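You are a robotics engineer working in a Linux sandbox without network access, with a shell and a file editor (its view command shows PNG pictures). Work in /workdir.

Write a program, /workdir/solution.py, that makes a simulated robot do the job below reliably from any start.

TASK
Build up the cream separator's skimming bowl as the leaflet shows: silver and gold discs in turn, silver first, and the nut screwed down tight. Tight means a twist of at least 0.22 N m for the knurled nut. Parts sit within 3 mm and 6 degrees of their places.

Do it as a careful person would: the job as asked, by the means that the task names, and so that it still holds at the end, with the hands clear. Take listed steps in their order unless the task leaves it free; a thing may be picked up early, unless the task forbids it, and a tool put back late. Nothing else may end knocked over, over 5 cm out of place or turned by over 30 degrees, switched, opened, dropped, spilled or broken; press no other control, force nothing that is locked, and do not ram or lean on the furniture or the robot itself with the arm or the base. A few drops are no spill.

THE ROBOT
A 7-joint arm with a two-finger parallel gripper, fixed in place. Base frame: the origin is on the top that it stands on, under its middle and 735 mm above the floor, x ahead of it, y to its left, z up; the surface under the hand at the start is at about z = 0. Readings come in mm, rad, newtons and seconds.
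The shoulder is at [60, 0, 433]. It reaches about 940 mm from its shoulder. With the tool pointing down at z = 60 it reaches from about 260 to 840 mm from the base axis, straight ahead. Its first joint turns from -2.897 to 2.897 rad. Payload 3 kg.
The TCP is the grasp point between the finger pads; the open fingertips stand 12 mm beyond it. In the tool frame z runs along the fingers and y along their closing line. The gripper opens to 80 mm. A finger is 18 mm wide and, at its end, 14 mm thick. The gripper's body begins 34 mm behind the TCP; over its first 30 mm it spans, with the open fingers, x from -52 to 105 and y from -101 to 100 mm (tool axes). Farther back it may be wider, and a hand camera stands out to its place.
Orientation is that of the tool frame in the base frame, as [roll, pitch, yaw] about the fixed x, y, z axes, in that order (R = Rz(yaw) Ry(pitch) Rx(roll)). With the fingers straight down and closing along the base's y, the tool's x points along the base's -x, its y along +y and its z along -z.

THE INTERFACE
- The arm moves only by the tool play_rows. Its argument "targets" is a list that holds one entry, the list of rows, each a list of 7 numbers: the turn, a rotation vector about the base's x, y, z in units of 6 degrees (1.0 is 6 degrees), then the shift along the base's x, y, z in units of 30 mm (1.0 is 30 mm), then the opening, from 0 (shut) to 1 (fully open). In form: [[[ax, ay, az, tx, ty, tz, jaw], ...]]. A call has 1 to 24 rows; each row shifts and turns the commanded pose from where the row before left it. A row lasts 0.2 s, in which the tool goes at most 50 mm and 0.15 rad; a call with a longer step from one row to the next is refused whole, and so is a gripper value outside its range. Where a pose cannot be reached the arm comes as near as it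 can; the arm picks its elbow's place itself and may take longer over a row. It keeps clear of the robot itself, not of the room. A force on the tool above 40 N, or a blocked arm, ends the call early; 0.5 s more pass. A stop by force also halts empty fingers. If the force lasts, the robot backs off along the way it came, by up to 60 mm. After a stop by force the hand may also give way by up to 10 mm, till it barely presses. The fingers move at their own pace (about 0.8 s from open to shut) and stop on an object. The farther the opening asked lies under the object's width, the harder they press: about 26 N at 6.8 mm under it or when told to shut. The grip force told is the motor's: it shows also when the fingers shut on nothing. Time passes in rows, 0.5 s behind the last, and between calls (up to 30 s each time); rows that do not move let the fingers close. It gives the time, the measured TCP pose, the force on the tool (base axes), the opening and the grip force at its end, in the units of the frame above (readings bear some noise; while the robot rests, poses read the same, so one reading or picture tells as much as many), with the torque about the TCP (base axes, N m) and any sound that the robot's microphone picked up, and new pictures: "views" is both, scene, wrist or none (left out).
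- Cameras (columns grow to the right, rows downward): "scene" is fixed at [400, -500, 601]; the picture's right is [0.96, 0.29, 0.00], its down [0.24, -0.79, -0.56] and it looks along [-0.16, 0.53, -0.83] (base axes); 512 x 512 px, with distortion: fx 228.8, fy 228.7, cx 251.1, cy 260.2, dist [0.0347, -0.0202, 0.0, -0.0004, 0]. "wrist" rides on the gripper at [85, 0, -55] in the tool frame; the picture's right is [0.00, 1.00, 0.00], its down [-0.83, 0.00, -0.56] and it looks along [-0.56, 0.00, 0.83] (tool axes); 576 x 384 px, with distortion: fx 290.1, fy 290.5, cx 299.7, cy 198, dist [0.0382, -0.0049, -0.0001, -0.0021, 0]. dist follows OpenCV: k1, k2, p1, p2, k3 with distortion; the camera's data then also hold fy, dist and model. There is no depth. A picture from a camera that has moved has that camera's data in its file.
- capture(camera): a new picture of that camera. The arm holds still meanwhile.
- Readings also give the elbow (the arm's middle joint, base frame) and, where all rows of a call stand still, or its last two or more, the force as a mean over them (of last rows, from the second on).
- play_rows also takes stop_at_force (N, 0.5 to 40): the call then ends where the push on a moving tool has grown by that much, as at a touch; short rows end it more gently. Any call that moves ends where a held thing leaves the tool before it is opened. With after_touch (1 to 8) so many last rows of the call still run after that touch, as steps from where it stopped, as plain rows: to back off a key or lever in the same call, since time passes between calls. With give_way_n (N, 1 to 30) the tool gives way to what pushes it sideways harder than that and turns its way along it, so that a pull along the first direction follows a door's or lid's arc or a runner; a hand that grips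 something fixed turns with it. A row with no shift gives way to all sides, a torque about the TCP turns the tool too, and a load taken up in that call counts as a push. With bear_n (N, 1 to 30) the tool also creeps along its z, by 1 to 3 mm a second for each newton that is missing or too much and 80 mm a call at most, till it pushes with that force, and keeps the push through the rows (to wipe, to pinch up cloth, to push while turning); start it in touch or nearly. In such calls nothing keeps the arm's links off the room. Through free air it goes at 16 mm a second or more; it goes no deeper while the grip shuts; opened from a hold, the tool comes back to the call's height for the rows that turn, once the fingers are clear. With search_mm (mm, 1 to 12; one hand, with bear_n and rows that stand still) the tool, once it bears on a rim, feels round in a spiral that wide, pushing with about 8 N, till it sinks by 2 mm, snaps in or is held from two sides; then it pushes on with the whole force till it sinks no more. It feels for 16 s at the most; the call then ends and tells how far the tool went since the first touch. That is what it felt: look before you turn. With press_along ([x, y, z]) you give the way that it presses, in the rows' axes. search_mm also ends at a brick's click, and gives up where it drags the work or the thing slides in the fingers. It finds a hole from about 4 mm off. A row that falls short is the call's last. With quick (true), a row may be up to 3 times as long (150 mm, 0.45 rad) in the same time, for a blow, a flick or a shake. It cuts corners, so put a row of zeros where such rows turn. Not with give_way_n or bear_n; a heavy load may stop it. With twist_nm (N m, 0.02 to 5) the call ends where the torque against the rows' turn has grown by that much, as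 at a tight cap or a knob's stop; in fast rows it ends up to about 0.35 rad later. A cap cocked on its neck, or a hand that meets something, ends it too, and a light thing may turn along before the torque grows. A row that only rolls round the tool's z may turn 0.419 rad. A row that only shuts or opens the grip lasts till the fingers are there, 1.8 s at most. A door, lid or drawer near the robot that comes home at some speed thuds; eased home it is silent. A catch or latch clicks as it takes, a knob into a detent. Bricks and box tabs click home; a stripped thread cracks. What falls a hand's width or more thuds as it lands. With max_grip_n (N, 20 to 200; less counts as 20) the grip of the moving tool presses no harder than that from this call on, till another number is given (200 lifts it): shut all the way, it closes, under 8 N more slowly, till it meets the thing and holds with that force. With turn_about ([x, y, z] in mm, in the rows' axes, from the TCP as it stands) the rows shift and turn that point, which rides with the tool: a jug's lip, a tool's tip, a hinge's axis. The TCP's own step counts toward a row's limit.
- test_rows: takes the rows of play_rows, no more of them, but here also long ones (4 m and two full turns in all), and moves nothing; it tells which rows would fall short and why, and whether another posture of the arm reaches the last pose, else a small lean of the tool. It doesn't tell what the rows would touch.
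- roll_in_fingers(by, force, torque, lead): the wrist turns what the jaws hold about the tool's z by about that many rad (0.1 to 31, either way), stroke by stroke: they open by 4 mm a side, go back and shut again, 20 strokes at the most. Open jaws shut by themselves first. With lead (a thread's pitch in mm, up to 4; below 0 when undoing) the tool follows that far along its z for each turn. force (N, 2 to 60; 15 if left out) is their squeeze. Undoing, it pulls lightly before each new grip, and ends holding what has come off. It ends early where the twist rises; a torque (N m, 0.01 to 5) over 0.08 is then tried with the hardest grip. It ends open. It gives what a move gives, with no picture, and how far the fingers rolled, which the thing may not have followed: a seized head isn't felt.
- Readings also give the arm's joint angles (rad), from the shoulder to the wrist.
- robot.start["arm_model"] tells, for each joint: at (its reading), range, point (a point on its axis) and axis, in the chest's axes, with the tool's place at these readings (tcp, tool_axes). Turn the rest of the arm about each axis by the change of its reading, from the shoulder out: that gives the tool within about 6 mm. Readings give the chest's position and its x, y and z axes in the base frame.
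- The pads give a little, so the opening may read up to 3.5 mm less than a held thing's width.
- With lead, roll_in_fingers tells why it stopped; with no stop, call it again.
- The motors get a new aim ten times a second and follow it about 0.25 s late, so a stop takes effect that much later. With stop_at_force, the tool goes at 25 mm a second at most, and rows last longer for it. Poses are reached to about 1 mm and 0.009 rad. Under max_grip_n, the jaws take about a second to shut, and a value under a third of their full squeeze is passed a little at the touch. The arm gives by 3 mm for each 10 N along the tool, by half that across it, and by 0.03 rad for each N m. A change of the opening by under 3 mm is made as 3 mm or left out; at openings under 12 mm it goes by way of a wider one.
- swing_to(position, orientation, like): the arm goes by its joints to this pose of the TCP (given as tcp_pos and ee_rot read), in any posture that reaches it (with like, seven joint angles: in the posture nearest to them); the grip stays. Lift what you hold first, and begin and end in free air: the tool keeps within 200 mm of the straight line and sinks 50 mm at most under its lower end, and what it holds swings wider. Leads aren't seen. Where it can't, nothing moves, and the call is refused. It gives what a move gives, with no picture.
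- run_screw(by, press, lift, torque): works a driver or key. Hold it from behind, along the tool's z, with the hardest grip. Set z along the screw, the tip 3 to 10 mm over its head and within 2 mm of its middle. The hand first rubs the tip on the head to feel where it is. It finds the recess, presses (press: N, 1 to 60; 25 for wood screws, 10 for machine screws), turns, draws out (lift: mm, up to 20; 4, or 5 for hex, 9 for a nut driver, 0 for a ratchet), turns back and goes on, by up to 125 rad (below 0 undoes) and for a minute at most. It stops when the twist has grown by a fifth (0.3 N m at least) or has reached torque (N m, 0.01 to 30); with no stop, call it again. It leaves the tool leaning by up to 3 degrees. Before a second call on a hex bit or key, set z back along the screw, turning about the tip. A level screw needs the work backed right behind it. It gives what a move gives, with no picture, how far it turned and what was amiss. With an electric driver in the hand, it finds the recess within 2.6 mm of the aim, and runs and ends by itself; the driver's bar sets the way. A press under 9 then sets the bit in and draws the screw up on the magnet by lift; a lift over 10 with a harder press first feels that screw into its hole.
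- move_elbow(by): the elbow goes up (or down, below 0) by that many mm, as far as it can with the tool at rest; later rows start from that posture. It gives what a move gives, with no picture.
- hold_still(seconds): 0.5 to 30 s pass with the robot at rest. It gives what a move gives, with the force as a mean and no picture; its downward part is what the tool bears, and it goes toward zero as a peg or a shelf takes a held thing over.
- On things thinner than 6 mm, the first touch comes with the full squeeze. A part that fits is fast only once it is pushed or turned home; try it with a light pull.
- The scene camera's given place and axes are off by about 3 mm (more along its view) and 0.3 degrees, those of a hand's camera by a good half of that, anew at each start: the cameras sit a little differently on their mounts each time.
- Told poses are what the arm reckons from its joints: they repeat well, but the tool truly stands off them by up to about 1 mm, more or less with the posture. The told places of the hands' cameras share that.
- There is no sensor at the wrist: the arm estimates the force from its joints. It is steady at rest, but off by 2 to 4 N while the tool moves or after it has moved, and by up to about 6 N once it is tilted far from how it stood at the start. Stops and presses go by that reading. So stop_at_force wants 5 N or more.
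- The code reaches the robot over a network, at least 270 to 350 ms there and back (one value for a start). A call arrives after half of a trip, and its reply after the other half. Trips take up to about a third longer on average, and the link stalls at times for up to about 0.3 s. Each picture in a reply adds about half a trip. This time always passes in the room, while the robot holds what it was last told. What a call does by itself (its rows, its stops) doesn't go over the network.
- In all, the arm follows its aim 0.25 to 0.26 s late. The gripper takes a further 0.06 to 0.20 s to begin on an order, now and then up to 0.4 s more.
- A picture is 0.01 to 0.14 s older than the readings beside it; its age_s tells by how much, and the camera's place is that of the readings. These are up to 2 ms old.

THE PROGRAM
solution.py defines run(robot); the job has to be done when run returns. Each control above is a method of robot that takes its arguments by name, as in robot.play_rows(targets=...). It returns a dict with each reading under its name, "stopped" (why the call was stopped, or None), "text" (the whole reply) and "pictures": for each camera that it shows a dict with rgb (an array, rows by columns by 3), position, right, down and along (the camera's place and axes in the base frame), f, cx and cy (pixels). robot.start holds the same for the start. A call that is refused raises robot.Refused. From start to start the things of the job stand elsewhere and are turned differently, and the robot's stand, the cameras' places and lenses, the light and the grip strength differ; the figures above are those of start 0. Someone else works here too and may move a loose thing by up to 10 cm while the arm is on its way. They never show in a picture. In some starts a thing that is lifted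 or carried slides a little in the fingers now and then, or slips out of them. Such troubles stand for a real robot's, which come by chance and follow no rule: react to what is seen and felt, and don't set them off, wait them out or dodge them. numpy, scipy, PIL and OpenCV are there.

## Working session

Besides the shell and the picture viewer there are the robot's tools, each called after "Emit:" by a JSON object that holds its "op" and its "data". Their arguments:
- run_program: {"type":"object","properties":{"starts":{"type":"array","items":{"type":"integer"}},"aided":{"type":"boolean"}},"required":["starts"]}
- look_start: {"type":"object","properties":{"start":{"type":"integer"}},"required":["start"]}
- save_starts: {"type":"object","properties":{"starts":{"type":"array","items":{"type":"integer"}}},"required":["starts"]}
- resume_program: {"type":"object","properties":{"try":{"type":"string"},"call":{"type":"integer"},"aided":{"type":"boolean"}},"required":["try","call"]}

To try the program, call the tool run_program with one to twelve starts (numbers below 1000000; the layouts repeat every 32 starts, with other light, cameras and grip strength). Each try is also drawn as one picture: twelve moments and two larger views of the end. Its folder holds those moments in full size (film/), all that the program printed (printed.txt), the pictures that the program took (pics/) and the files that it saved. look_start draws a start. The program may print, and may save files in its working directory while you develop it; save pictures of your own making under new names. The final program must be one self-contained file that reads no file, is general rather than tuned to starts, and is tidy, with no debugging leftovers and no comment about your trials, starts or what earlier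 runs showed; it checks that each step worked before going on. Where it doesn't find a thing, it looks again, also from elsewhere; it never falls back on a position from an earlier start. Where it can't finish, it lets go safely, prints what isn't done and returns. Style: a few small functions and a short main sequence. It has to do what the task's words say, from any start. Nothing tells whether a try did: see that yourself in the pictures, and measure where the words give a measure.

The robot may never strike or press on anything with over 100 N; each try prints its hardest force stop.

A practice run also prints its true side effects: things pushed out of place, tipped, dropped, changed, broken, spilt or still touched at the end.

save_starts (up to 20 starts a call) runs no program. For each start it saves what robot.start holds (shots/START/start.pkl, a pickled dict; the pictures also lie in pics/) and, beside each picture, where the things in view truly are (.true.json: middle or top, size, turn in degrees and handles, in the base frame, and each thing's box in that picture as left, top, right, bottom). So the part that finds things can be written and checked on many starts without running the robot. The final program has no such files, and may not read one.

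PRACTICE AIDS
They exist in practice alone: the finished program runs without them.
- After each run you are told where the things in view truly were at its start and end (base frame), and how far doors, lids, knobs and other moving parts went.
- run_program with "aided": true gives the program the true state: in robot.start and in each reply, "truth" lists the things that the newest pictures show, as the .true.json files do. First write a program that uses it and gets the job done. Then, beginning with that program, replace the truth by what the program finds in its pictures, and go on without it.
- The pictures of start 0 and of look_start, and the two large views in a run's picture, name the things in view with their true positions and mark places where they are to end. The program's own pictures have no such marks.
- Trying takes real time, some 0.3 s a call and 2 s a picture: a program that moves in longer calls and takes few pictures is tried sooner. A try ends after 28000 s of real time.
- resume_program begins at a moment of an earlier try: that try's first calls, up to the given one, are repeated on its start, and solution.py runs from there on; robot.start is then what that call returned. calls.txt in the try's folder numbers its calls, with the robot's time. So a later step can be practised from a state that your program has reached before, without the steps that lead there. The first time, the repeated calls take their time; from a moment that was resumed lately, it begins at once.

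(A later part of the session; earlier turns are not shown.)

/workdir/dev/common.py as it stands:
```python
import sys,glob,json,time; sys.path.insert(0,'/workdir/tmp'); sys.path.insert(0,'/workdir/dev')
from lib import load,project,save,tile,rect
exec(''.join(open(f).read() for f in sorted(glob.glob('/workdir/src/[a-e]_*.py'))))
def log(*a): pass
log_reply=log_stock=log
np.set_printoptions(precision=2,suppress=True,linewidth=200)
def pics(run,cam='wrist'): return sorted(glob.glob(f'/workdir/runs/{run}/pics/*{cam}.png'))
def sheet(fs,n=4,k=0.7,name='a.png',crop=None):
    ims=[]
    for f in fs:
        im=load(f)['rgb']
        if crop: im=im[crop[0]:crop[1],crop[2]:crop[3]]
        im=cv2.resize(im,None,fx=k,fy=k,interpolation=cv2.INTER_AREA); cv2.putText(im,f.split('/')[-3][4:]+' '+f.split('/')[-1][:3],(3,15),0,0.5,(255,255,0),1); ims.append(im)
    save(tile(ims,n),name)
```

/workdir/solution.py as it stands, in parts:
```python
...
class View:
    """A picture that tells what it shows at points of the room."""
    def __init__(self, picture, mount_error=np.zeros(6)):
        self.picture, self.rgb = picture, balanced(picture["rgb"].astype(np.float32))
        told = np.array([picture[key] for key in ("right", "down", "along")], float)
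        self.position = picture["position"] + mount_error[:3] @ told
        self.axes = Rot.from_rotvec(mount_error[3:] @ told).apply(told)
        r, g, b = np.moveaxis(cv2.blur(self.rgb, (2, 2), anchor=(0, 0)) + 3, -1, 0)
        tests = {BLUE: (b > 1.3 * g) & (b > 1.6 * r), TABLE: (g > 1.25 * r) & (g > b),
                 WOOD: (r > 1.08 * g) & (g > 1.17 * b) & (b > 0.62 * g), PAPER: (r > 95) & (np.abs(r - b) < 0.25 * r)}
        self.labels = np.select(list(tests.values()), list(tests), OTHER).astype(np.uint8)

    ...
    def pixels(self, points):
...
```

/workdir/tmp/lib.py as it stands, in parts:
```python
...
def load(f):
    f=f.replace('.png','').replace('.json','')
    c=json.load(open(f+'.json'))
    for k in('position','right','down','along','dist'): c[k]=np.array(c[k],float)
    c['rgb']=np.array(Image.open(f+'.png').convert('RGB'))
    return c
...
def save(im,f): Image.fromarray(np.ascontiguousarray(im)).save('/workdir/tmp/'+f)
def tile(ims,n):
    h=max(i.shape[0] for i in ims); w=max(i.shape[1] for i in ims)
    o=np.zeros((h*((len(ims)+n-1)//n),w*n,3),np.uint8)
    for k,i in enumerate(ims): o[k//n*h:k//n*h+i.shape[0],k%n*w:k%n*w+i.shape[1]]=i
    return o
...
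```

Emit:
{"op": "run_program", "data": {"starts": [2022,2023,2024,2025,2026,2027,2028,2029,2030,2031]}}

```text
start 2022: the program ran to its end; ended at 713 s after 273 calls; force stops 0; side effects: none; picture: runs/055_start2022/film.png
truly, at the start (base frame, mm): milk distributor middle [202.0, 525.0, 32.0], turned 130.0 degrees; silver disc middle [285.0, 775.0, 36.0], turned -90.0 degrees; silver disc middle [375.0, 775.0, 36.0], turned -90.0 degrees; silver disc middle [285.0, 685.0, 36.0], turned -90.0 degrees; silver disc middle [375.0, 685.0, 36.0], turned -90.0 degrees; gold disc middle [285.0, 275.0, 36.0], turned -90.0 degrees; gold disc middle [375.0, 275.0, 36.0], turned -90.0 degrees; gold disc middle [285.0, 185.0, 36.0], turned -90.0 degrees; gold disc middle [375.0, 185.0, 36.0], turned -90.0 degrees; top disc middle [427.0, 546.0, 16.0], turned 77.0 degrees; bowl hood middle [216.0, 379.0, 38.0], turned 146.0 degrees; knurled nut middle [482.0, 378.0, 9.0], turned -159.0 degrees; bowl bottom middle [330.0, 480.0, 66.0], turned -90.0 degrees; skimming bowl leaflet middle [666.0, 492.0, 133.0], turned -90.0 degrees
truly, at the end (base frame, mm): bowl hood middle [330.0, 480.0, 70.0], turned 138.0 degrees; knurled nut middle [330.0, 480.0, 117.0], turned -149.0 degrees; bowl bottom middle [330.0, 480.0, 66.0], turned -91.0 degrees; skimming bowl leaflet middle [666.0, 492.0, 133.0], turned -90.0 degrees
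The bowl is built up and its nut is tight.

start 2023: the program ran to its end; ended at 738 s after 273 calls; force stops 0; side effects: none; picture: runs/055_start2023/film.png
truly, at the start (base frame, mm): milk distributor middle [266.0, 751.0, 32.0], turned 170.0 degrees; silver disc middle [285.0, 625.0, 36.0], turned -90.0 degrees; silver disc middle [375.0, 625.0, 36.0], turned -90.0 degrees; silver disc middle [285.0, 535.0, 36.0], turned -90.0 degrees; silver disc middle [375.0, 535.0, 36.0], turned -90.0 degrees; gold disc middle [285.0, 125.0, 36.0], turned -90.0 degrees; gold disc middle [375.0, 125.0, 36.0], turned -90.0 degrees; gold disc middle [285.0, 35.0, 36.0], turned -90.0 degrees; gold disc middle [375.0, 35.0, 36.0], turned -90.0 degrees; top disc middle [450.0, 277.0, 16.0], turned 146.0 degrees; bowl hood middle [470.0, 509.0, 38.0], turned 72.0 degrees; knurled nut middle [439.0, 376.0, 9.0], turned -54.0 degrees
truly, at the end (base frame, mm): bowl hood middle [330.0, 330.0, 70.0], turned 71.0 degrees; knurled nut middle [330.0, 330.0, 117.0], turned -58.0 degrees; bowl bottom middle [330.0, 330.0, 66.0], turned -91.0 degrees; skimming bowl leaflet middle [653.0, 358.0, 133.0], turned -88.0 degrees
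The bowl is built up and its nut is tight.

start 2024: the program ran to its end; ended at 726 s after 278 calls; force stops 0; side effects: none; picture: runs/055_start2024/film.png
truly, at the start (base frame, mm): milk distributor middle [142.0, 499.0, 32.0], turned 52.0 degrees; silver disc middle [285.0, 675.0, 36.0], turned -90.0 degrees; silver disc middle [375.0, 675.0, 36.0], turned -90.0 degrees; silver disc middle [285.0, 585.0, 36.0], turned -90.0 degrees; silver disc middle [375.0, 585.0, 36.0], turned -90.0 degrees; gold disc middle [285.0, 175.0, 36.0], turned -90.0 degrees; gold disc middle [375.0, 175.0, 36.0], turned -90.0 degrees; gold disc middle [285.0, 85.0, 36.0], turned -90.0 degrees; gold disc middle [375.0, 85.0, 36.0], turned -90.0 degrees; top disc middle [90.0, 336.0, 16.0], turned -174.0 degrees; bowl hood middle [218.0, 313.0, 38.0], turned -2.0 degrees; knurled nut middle [208.0, 398.0, 9.0], turned 51.0 degrees; bowl bottom middle [330.0, 380.0, 66.0], turned -90.0 degrees
truly, at the end (base frame, mm): bowl hood middle [330.0, 380.0, 70.0], turned -12.0 degrees; knurled nut middle [330.0, 380.0, 117.0], turned 27.0 degrees; bowl bottom middle [330.0, 380.0, 66.0], turned -91.0 degrees; skimming bowl leaflet middle [552.0, 273.0, 133.0], turned -88.0 degrees
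The bowl is built up and its nut is tight.

start 2025: the program ran to its end; ended at 730 s after 283 calls; force stops 0; side effects: none; picture: runs/055_start2025/film.png
truly, at the start (base frame, mm): milk distributor middle [354.0, 61.0, 32.0], turned 166.0 degrees; silver disc middle [679.0, 276.0, 36.0], turned -135.0 degrees; silver disc middle [742.0, 212.0, 36.0], turned -135.0 degrees; silver disc middle [615.0, 212.0, 36.0], turned -135.0 degrees; silver disc middle [679.0, 149.0, 36.0], turned -135.0 degrees; gold disc middle [325.0, -78.0, 36.0], turned -135.0 degrees; gold disc middle [389.0, -141.0, 36.0], turned -135.0 degrees; gold disc middle [262.0, -141.0, 36.0], turned -135.0 degrees; gold disc middle [325.0, -205.0, 36.0], turned -135.0 degrees; top disc middle [422.0, 174.0, 16.0], turned -30.0 degrees; bowl hood middle [422.0, -49.0, 38.0], turned -55.0 degrees; knurled nut middle [604.0, 114.0, 9.0], turned -47.0 degrees; bowl bottom middle [502.0, 35.0, 66.0], turned -135.0 degrees; skimming bowl leaflet middle [707.0, -61.0, 133.0], turned -142.0 degrees
truly, at the end (base frame, mm): bowl hood middle [501.0, 35.0, 70.0], turned -40.0 degrees; knurled nut middle [502.0, 35.0, 117.0], turned -59.0 degrees; bowl bottom middle [502.0, 35.0, 66.0], turned -136.0 degrees; skimming bowl leaflet middle [707.0, -61.0, 133.0], turned -142.0 degrees
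The bowl is built up and its nut is tight.

start 2026: the program ran to its end; ended at 730 s after 278 calls; force stops 0; side effects: none; picture: runs/055_start2026/film.png
truly, at the start (base frame, mm): milk distributor middle [338.0, 583.0, 32.0], turned -16.0 degrees; silver disc middle [185.0, 775.0, 36.0], turned -90.0 degrees; silver disc middle [275.0, 775.0, 36.0], turned -90.0 degrees; silver disc middle [185.0, 685.0, 36.0], turned -90.0 degrees; silver disc middle [275.0, 685.0, 36.0], turned -90.0 degrees; gold disc middle [185.0, 275.0, 36.0], turned -90.0 degrees; gold disc middle [275.0, 275.0, 36.0], turned -90.0 degrees; gold disc middle [185.0, 185.0, 36.0], turned -90.0 degrees; gold disc middle [275.0, 185.0, 36.0], turned -90.0 degrees; top disc middle [91.0, 551.0, 16.0], turned 148.0 degrees; bowl hood middle [90.0, 444.0, 38.0], turned 114.0 degrees; knurled nut middle [263.0, 363.0, 9.0], turned 29.0 degrees
truly, at the end (base frame, mm): bowl hood middle [230.0, 479.0, 70.0], turned 99.0 degrees; knurled nut middle [230.0, 480.0, 117.0], turned 26.0 degrees; bowl bottom middle [230.0, 480.0, 66.0], turned -90.0 degrees; skimming bowl leaflet middle [522.0, 589.0, 133.0], turned -101.0 degrees
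The bowl is built up and its nut is tight.

start 2027: the program ran to its end; ended at 740 s after 273 calls; force stops 0; side effects: none; picture: runs/055_start2027/film.png
truly, at the start (base frame, mm): milk distributor middle [408.0, 383.0, 32.0], turned 83.0 degrees; silver disc middle [285.0, 775.0, 36.0], turned -90.0 degrees; silver disc middle [375.0, 775.0, 36.0], turned -90.0 degrees; silver disc middle [285.0, 685.0, 36.0], turned -90.0 degrees; silver disc middle [375.0, 685.0, 36.0], turned -90.0 degrees; gold disc middle [285.0, 275.0, 36.0], turned -90.0 degrees; gold disc middle [375.0, 275.0, 36.0], turned -90.0 degrees; gold disc middle [285.0, 185.0, 36.0], turned -90.0 degrees; gold disc middle [375.0, 185.0, 36.0], turned -90.0 degrees; top disc middle [196.0, 527.0, 16.0], turned -108.0 degrees; bowl hood middle [125.0, 788.0, 38.0], turned 129.0 degrees; knurled nut middle [432.0, 83.0, 9.0], turned 110.0 degrees; skimming bowl leaflet middle [646.0, 372.0, 133.0], turned -86.0 degrees; bowl bottom middle [330.0, 480.0, 66.0], turned -90.0 degrees
truly, at the end (base frame, mm): bowl hood middle [330.0, 480.0, 70.0], turned 62.0 degrees; knurled nut middle [330.0, 480.0, 117.0], turned 144.0 degrees; bowl bottom middle [330.0, 480.0, 66.0], turned -91.0 degrees; skimming bowl leaflet middle [646.0, 372.0, 133.0], turned -86.0 degrees
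The bowl is built up and its nut is tight.

start 2028: the program ran to its end; ended at 739 s after 280 calls; force stops 0; side effects: none; picture: runs/055_start2028/film.png
truly, at the start (base frame, mm): milk distributor middle [104.0, 467.0, 32.0], turned -138.0 degrees; silver disc middle [285.0, 725.0, 36.0], turned -90.0 degrees; silver disc middle [375.0, 725.0, 36.0], turned -90.0 degrees; silver disc middle [285.0, 635.0, 36.0], turned -90.0 degrees; silver disc middle [375.0, 635.0, 36.0], turned -90.0 degrees; gold disc middle [285.0, 225.0, 36.0], turned -90.0 degrees; gold disc middle [375.0, 225.0, 36.0], turned -90.0 degrees; gold disc middle [285.0, 135.0, 36.0], turned -90.0 degrees; gold disc middle [375.0, 135.0, 36.0], turned -90.0 degrees; top disc middle [458.0, 362.0, 16.0], turned 87.0 degrees; bowl hood middle [177.0, 609.0, 38.0], turned -92.0 degrees; knurled nut middle [223.0, 321.0, 9.0], turned -48.0 degrees; bowl bottom middle [330.0, 430.0, 66.0], turned -90.0 degrees; skimming bowl leaflet middle [631.0, 363.0, 133.0], turned -90.0 degrees
truly, at the end (base frame, mm): bowl hood middle [331.0, 430.0, 70.0], turned -116.0 degrees; knurled nut middle [330.0, 430.0, 117.0], turned -60.0 degrees; bowl bottom middle [330.0, 430.0, 66.0], turned -91.0 degrees; skimming bowl leaflet middle [631.0, 363.0, 133.0], turned -90.0 degrees
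The bowl is built up and its nut is tight.

start 2029: the program ran to its end; ended at 718 s after 270 calls; force stops 0; side effects: none; picture: runs/055_start2029/film.png
truly, at the start (base frame, mm): milk distributor middle [498.0, 665.0, 32.0], turned 149.0 degrees; silver disc middle [235.0, 675.0, 36.0], turned -90.0 degrees; silver disc middle [325.0, 675.0, 36.0], turned -90.0 degrees; silver disc middle [235.0, 585.0, 36.0], turned -90.0 degrees; silver disc middle [325.0, 585.0, 36.0], turned -90.0 degrees; gold disc middle [235.0, 175.0, 36.0], turned -90.0 degrees; gold disc middle [325.0, 175.0, 36.0], turned -90.0 degrees; gold disc middle [235.0, 85.0, 36.0], turned -90.0 degrees; gold disc middle [325.0, 85.0, 36.0], turned -90.0 degrees; top disc middle [183.0, 493.0, 16.0], turned -77.0 degrees; bowl hood middle [431.0, 433.0, 38.0], turned 145.0 degrees; knurled nut middle [411.0, 76.0, 9.0], turned -3.0 degrees; bowl bottom middle [280.0, 380.0, 66.0], turned -90.0 degrees
truly, at the end (base frame, mm): bowl hood middle [281.0, 380.0, 70.0], turned 150.0 degrees; knurled nut middle [280.0, 380.0, 117.0], turned 33.0 degrees; bowl bottom middle [280.0, 380.0, 66.0], turned -91.0 degrees; skimming bowl leaflet middle [601.0, 341.0, 133.0], turned -91.0 degrees
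The bowl is built up and its nut is tight.

start 2030: the program ran to its end; ended at 723 s after 272 calls; force stops 0; side effects: none; picture: runs/055_start2030/film.png
truly, at the start (base frame, mm): milk distributor middle [5.0, 390.0, 32.0], turned -85.0 degrees; silver disc middle [185.0, 775.0, 36.0], turned -90.0 degrees; silver disc middle [275.0, 775.0, 36.0], turned -90.0 degrees; silver disc middle [185.0, 685.0, 36.0], turned -90.0 degrees; silver disc middle [275.0, 685.0, 36.0], turned -90.0 degrees; gold disc middle [185.0, 275.0, 36.0], turned -90.0 degrees; gold disc middle [275.0, 275.0, 36.0], turned -90.0 degrees; gold disc middle [185.0, 185.0, 36.0], turned -90.0 degrees; gold disc middle [275.0, 185.0, 36.0], turned -90.0 degrees; top disc middle [229.0, 591.0, 16.0], turned -106.0 degrees; bowl hood middle [83.0, 620.0, 38.0], turned 56.0 degrees; knurled nut middle [112.0, 499.0, 9.0], turned 12.0 degrees; skimming bowl leaflet middle [463.0, 382.0, 133.0], turned -89.0 degrees; bowl bottom middle [230.0, 480.0, 66.0], turned -90.0 degrees
truly, at the end (base frame, mm): bowl hood middle [230.0, 480.0, 70.0], turned 40.0 degrees; knurled nut middle [230.0, 480.0, 117.0], turned -16.0 degrees; bowl bottom middle [230.0, 480.0, 66.0], turned -91.0 degrees; skimming bowl leaflet middle [463.0, 382.0, 133.0], turned -89.0 degrees
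The bowl is built up and its nut is tight.

start 2031: the program ran to its end; ended at 734 s after 270 calls; force stops 0; side effects: none; picture: runs/055_start2031/film.png
truly, at the start (base frame, mm): milk distributor middle [462.0, 9.0, 32.0], turned -46.0 degrees; silver disc middle [276.0, 42.0, 36.0], turned 45.0 degrees; silver disc middle [212.0, 106.0, 36.0], turned 45.0 degrees; silver disc middle [339.0, 106.0, 36.0], turned 45.0 degrees; silver disc middle [276.0, 170.0, 36.0], turned 45.0 degrees; gold disc middle [629.0, 396.0, 36.0], turned 45.0 degrees; gold disc middle [566.0, 459.0, 36.0], turned 45.0 degrees; gold disc middle [693.0, 459.0, 36.0], turned 45.0 degrees; gold disc middle [629.0, 523.0, 36.0], turned 45.0 degrees; top disc middle [555.0, 138.0, 16.0], turned -95.0 degrees; bowl hood middle [184.0, 230.0, 38.0], turned -60.0 degrees; knurled nut middle [597.0, 297.0, 9.0], turned -98.0 degrees; skimming bowl leaflet middle [354.0, 564.0, 133.0], turned 34.0 degrees; bowl bottom middle [453.0, 283.0, 66.0], turned 45.0 degrees
truly, at the end (base frame, mm): bowl hood middle [453.0, 282.0, 70.0], turned -84.0 degrees; knurled nut middle [453.0, 283.0, 117.0], turned -102.0 degrees; bowl bottom middle [453.0, 283.0, 66.0], turned 44.0 degrees; skimming bowl leaflet middle [354.0, 564.0, 133.0], turned 34.0 degrees
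The bowl is built up and its nut is tight.
```

```bash
cd /workdir && md5sum solution.py keep/final2.py runs/055_start2031/solution.py runs/049_start2000/solution.py && cd dev && cat > t_final.py <<'EOF'
from common import *
import os
runs=sorted(os.path.basename(d) for p in ('049','050','055') for d in glob.glob(f'/workdir/runs/{p}_*'))
def tcp(f):
    d=json.load(open(f[:-4]+'.json')); r,dn,a=(np.array(d[k],float) for k in ('right','down','along'))
    x=-0.83*dn-0.56*a; z=-0.56*dn+0.83*a
    return np.array(d['position'])-85*x+55*z
ims=[]; extra=[]
for run in runs:
    fs=pics(run); T=np.array([tcp(f) for f in fs])
    pairs=[i for i in range(len(fs)-1) if np.linalg.norm(T[i]-T[i+1])<3 and T[i][2]<90]
    bowl=T[pairs[0]+2]*[1,1,0] if run[-4:]=='2019' else T[-1]*[1,1,0]
    twice=[i for i in pairs if np.linalg.norm((T[i+2]-bowl)[:2])>40]
    print(run[9:],'grasps',len(pairs),'not followed by the bowl:',[(fs[i].split('/')[-1][:3],T[i].round().tolist()) for i in twice])
    extra+=[fs[j] for i in twice for j in (i+1,i+2) if run[-4:]!='2019']
    if run.startswith('055'):
        i=max(i for i in pairs if 30<T[i][2]<40 and i not in twice and i>pairs[-5])
        v=View(load(fs[i+4])); c=bowl+[0,0,60]; u,w=v.pixels(c); s=50*290/np.linalg.norm(v.position-c)
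        im=cv2.warpAffine(v.picture['rgb'],np.array([[140/s,0,140-u*140/s],[0,140/s,140-w*140/s]]),(280,280),flags=cv2.INTER_CUBIC)
        cv2.putText(im,run[9:],(3,15),0,0.5,(255,255,0),1); ims.append(im)
save(tile(ims,5),'a.png')
if extra: sheet(extra,n=4,k=0.55,name='b.png')
EOF
python t_final.py
```

```text
379a85aa25d7e686ff98d11370aacebb  solution.py
379a85aa25d7e686ff98d11370aacebb  keep/final2.py
379a85aa25d7e686ff98d11370aacebb  runs/055_start2031/solution.py
379a85aa25d7e686ff98d11370aacebb  runs/049_start2000/solution.py
2000 grasps 12 not followed by the bowl: []
2001 grasps 12 not followed by the bowl: []
2002 grasps 12 not followed by the bowl: []
2003 grasps 12 not followed by the bowl: []
2004 grasps 13 not followed by the bowl: [('266', [483.0, 716.0, 78.0])]
2005 grasps 12 not followed by the bowl: []
2006 grasps 12 not followed by the bowl: []
2007 grasps 12 not followed by the bowl: []
2008 grasps 13 not followed by the bowl: [('294', [469.0, -42.0, 17.0])]
2009 grasps 12 not followed by the bowl: []
2010 grasps 12 not followed by the bowl: []
2011 grasps 12 not followed by the bowl: []
2012 grasps 12 not followed by the bowl: []
2013 grasps 12 not followed by the bowl: []
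2014 grasps 12 not followed by the bowl: []
2015 grasps 12 not followed by the bowl: []
2016 grasps 12 not followed by the bowl: []
2017 grasps 12 not followed by the bowl: []
2018 grasps 12 not followed by the bowl: []
2019 grasps 11 not followed by the bowl: [('274', [513.0, 460.0, 75.0])]
2020 grasps 13 not followed by the bowl: [('276', [435.0, 666.0, 76.0])]
2021 grasps 12 not followed by the bowl: []
2022 grasps 12 not followed by the bowl: []
2023 grasps 12 not followed by the bowl: []
2024 grasps 12 not followed by the bowl: []
2025 grasps 12 not followed by the bowl: []
2026 grasps 12 not followed by the bowl: []
2027 grasps 12 not followed by the bowl: []
2028 grasps 12 not followed by the bowl: []
2029 grasps 12 not followed by the bowl: []
2030 grasps 12 not followed by the bowl: []
2031 grasps 12 not followed by the bowl: []
```

View /workdir/tmp/a.png

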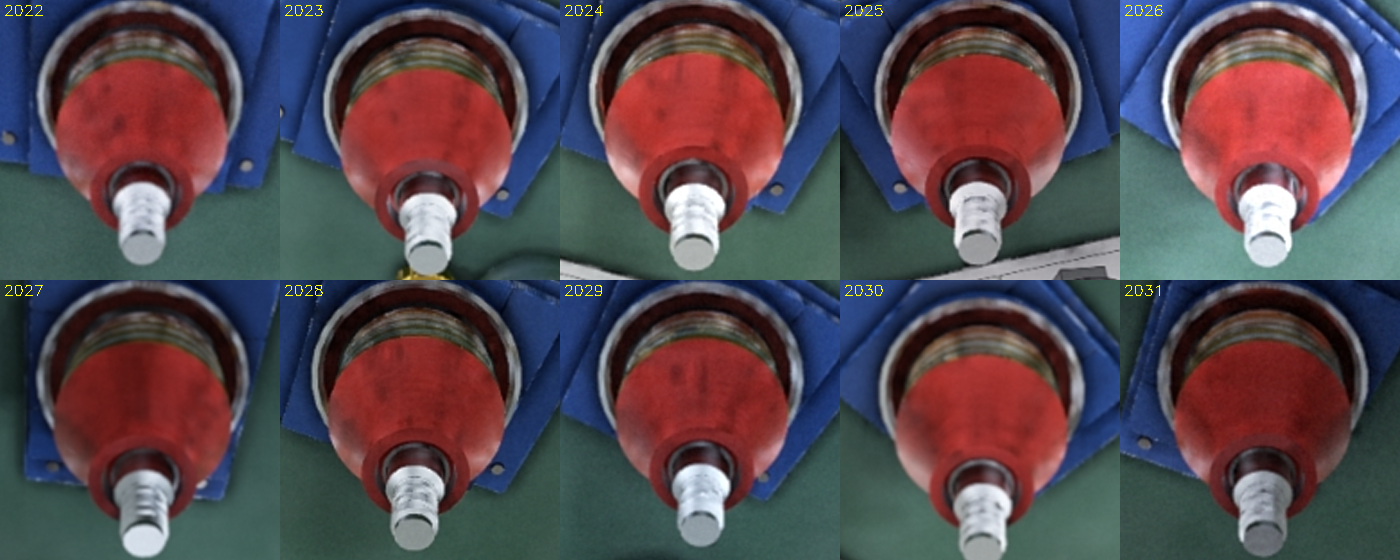

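View /workdir/tmp/b.png

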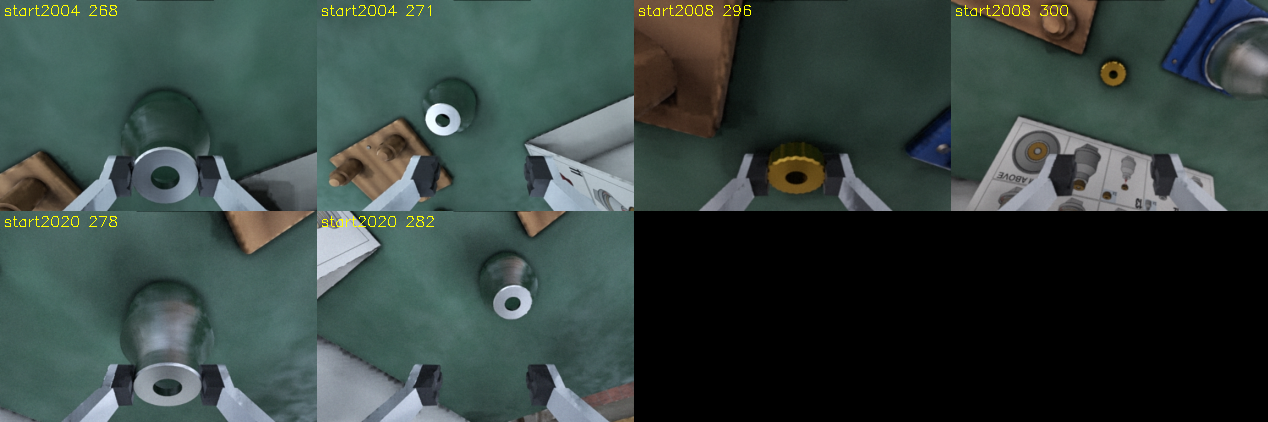

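```bash
cd /workdir/dev && ls ../shots | tr '\n' ' '; echo; cat > t_order.py <<'EOF'
exec(open('t_final.py').read().split('ims=[]')[0])
def truth(n):
    out=[]
    for d in glob.glob('/workdir/shots/*'):
        if int(d.split('/')[-1])%32==n%32:
            for f in glob.glob(d+'/**/*.true.json',recursive=True):
                t=json.load(open(f)); t=t if isinstance(t,list) else next(v for v in t.values() if isinstance(v,list))
                out+=[(x['name'],np.array(x['centre'])) for x in t if x['name'] in('silver disc','gold disc')]
    return out
for run in runs:
    fs=pics(run); T=np.array([tcp(f) for f in fs]); tr=truth(int(run[-4:]))
    pairs=[i for i in range(len(fs)-1) if np.linalg.norm(T[i]-T[i+1])<3 and T[i][2]<90]
    s=''
    for i in pairs[1:9]:
        d,n=min((np.linalg.norm((T[i]-c)[:2]),n) for n,c in tr); s+=n[0].upper() if d<25 else n[0] if d<135 else '?'
    print(run[-4:],s,[int(round(T[i][2])) for i in pairs[:1]+pairs[9:]],end=' | ')
EOF
python t_order.py; cd ..; md5sum solution.py keep/final2.py
```

```text
0 1 10 11 12 13 14 15 16 17 18 19 2 20 21 22 23 24 25 26 27 28 29 3 30 31 32 33 34 35 36 37 38 39 4 5 6 7 8 9 
2000 SGSGSGSG [61, 36, 75, 17] | 2001 SGSGSGSG [62, 36, 76, 17] | 2002 SGSGSGSG [61, 36, 76, 17] | 2003 SGSGSGSG [61, 36, 76, 17] | 2004 SGSGSGSG [62, 36, 78, 77, 16] | 2005 SGSGSGSG [62, 36, 76, 17] | 2006 SGSGSGSG [61, 36, 76, 19] | 2007 SGSGSGSG [61, 36, 75, 16] | 2008 SGSGSGSG [62, 36, 76, 17, 16] | 2009 SGSGSGSG [61, 36, 75, 16] | 2010 SGSGSGSG [62, 36, 75, 17] | 2011 SGSGSGSG [64, 38, 78, 16] | 2012 SGSGSGSG [61, 36, 75, 16] | 2013 SGSGSGSG [62, 36, 76, 16] | 2014 SGSGSGSG [61, 36, 75, 20] | 2015 SGSGSGSG [61, 36, 75, 19] | 2016 SGSGSGSG [62, 38, 76, 17] | 2017 SGSGSGSG [62, 36, 75, 19] | 2018 SGSGSGSG [61, 36, 76, 16] | 2019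 SGSGSGSG [61, 36, 75] | 2020 SGSGSGSG [61, 39, 76, 76, 17] | 2021 SGSGSGSG [62, 38, 75, 18] | 2022 SGSGSGSG [61, 36, 75, 16] | 2023 SGSGSGSG [61, 36, 76, 16] | 2024 SGSGSGSG [61, 36, 75, 17] | 2025 SGSGSGSG [61, 36, 75, 16] | 2026 SGSGSGSG [61, 36, 75, 17] | 2027 SGSGSGSG [61, 36, 78, 16] | 2028 SGSGSGSG [61, 36, 76, 16] | 2029 SGSGSGSG [64, 36, 76, 16] | 2030 SGSGSGSG [61, 36, 75, 17] | 2031 SGSGSGSG [62, 36, 78, 17] | 379a85aa25d7e686ff98d11370aacebb  solution.py
379a85aa25d7e686ff98d11370aacebb  keep/final2.py
```

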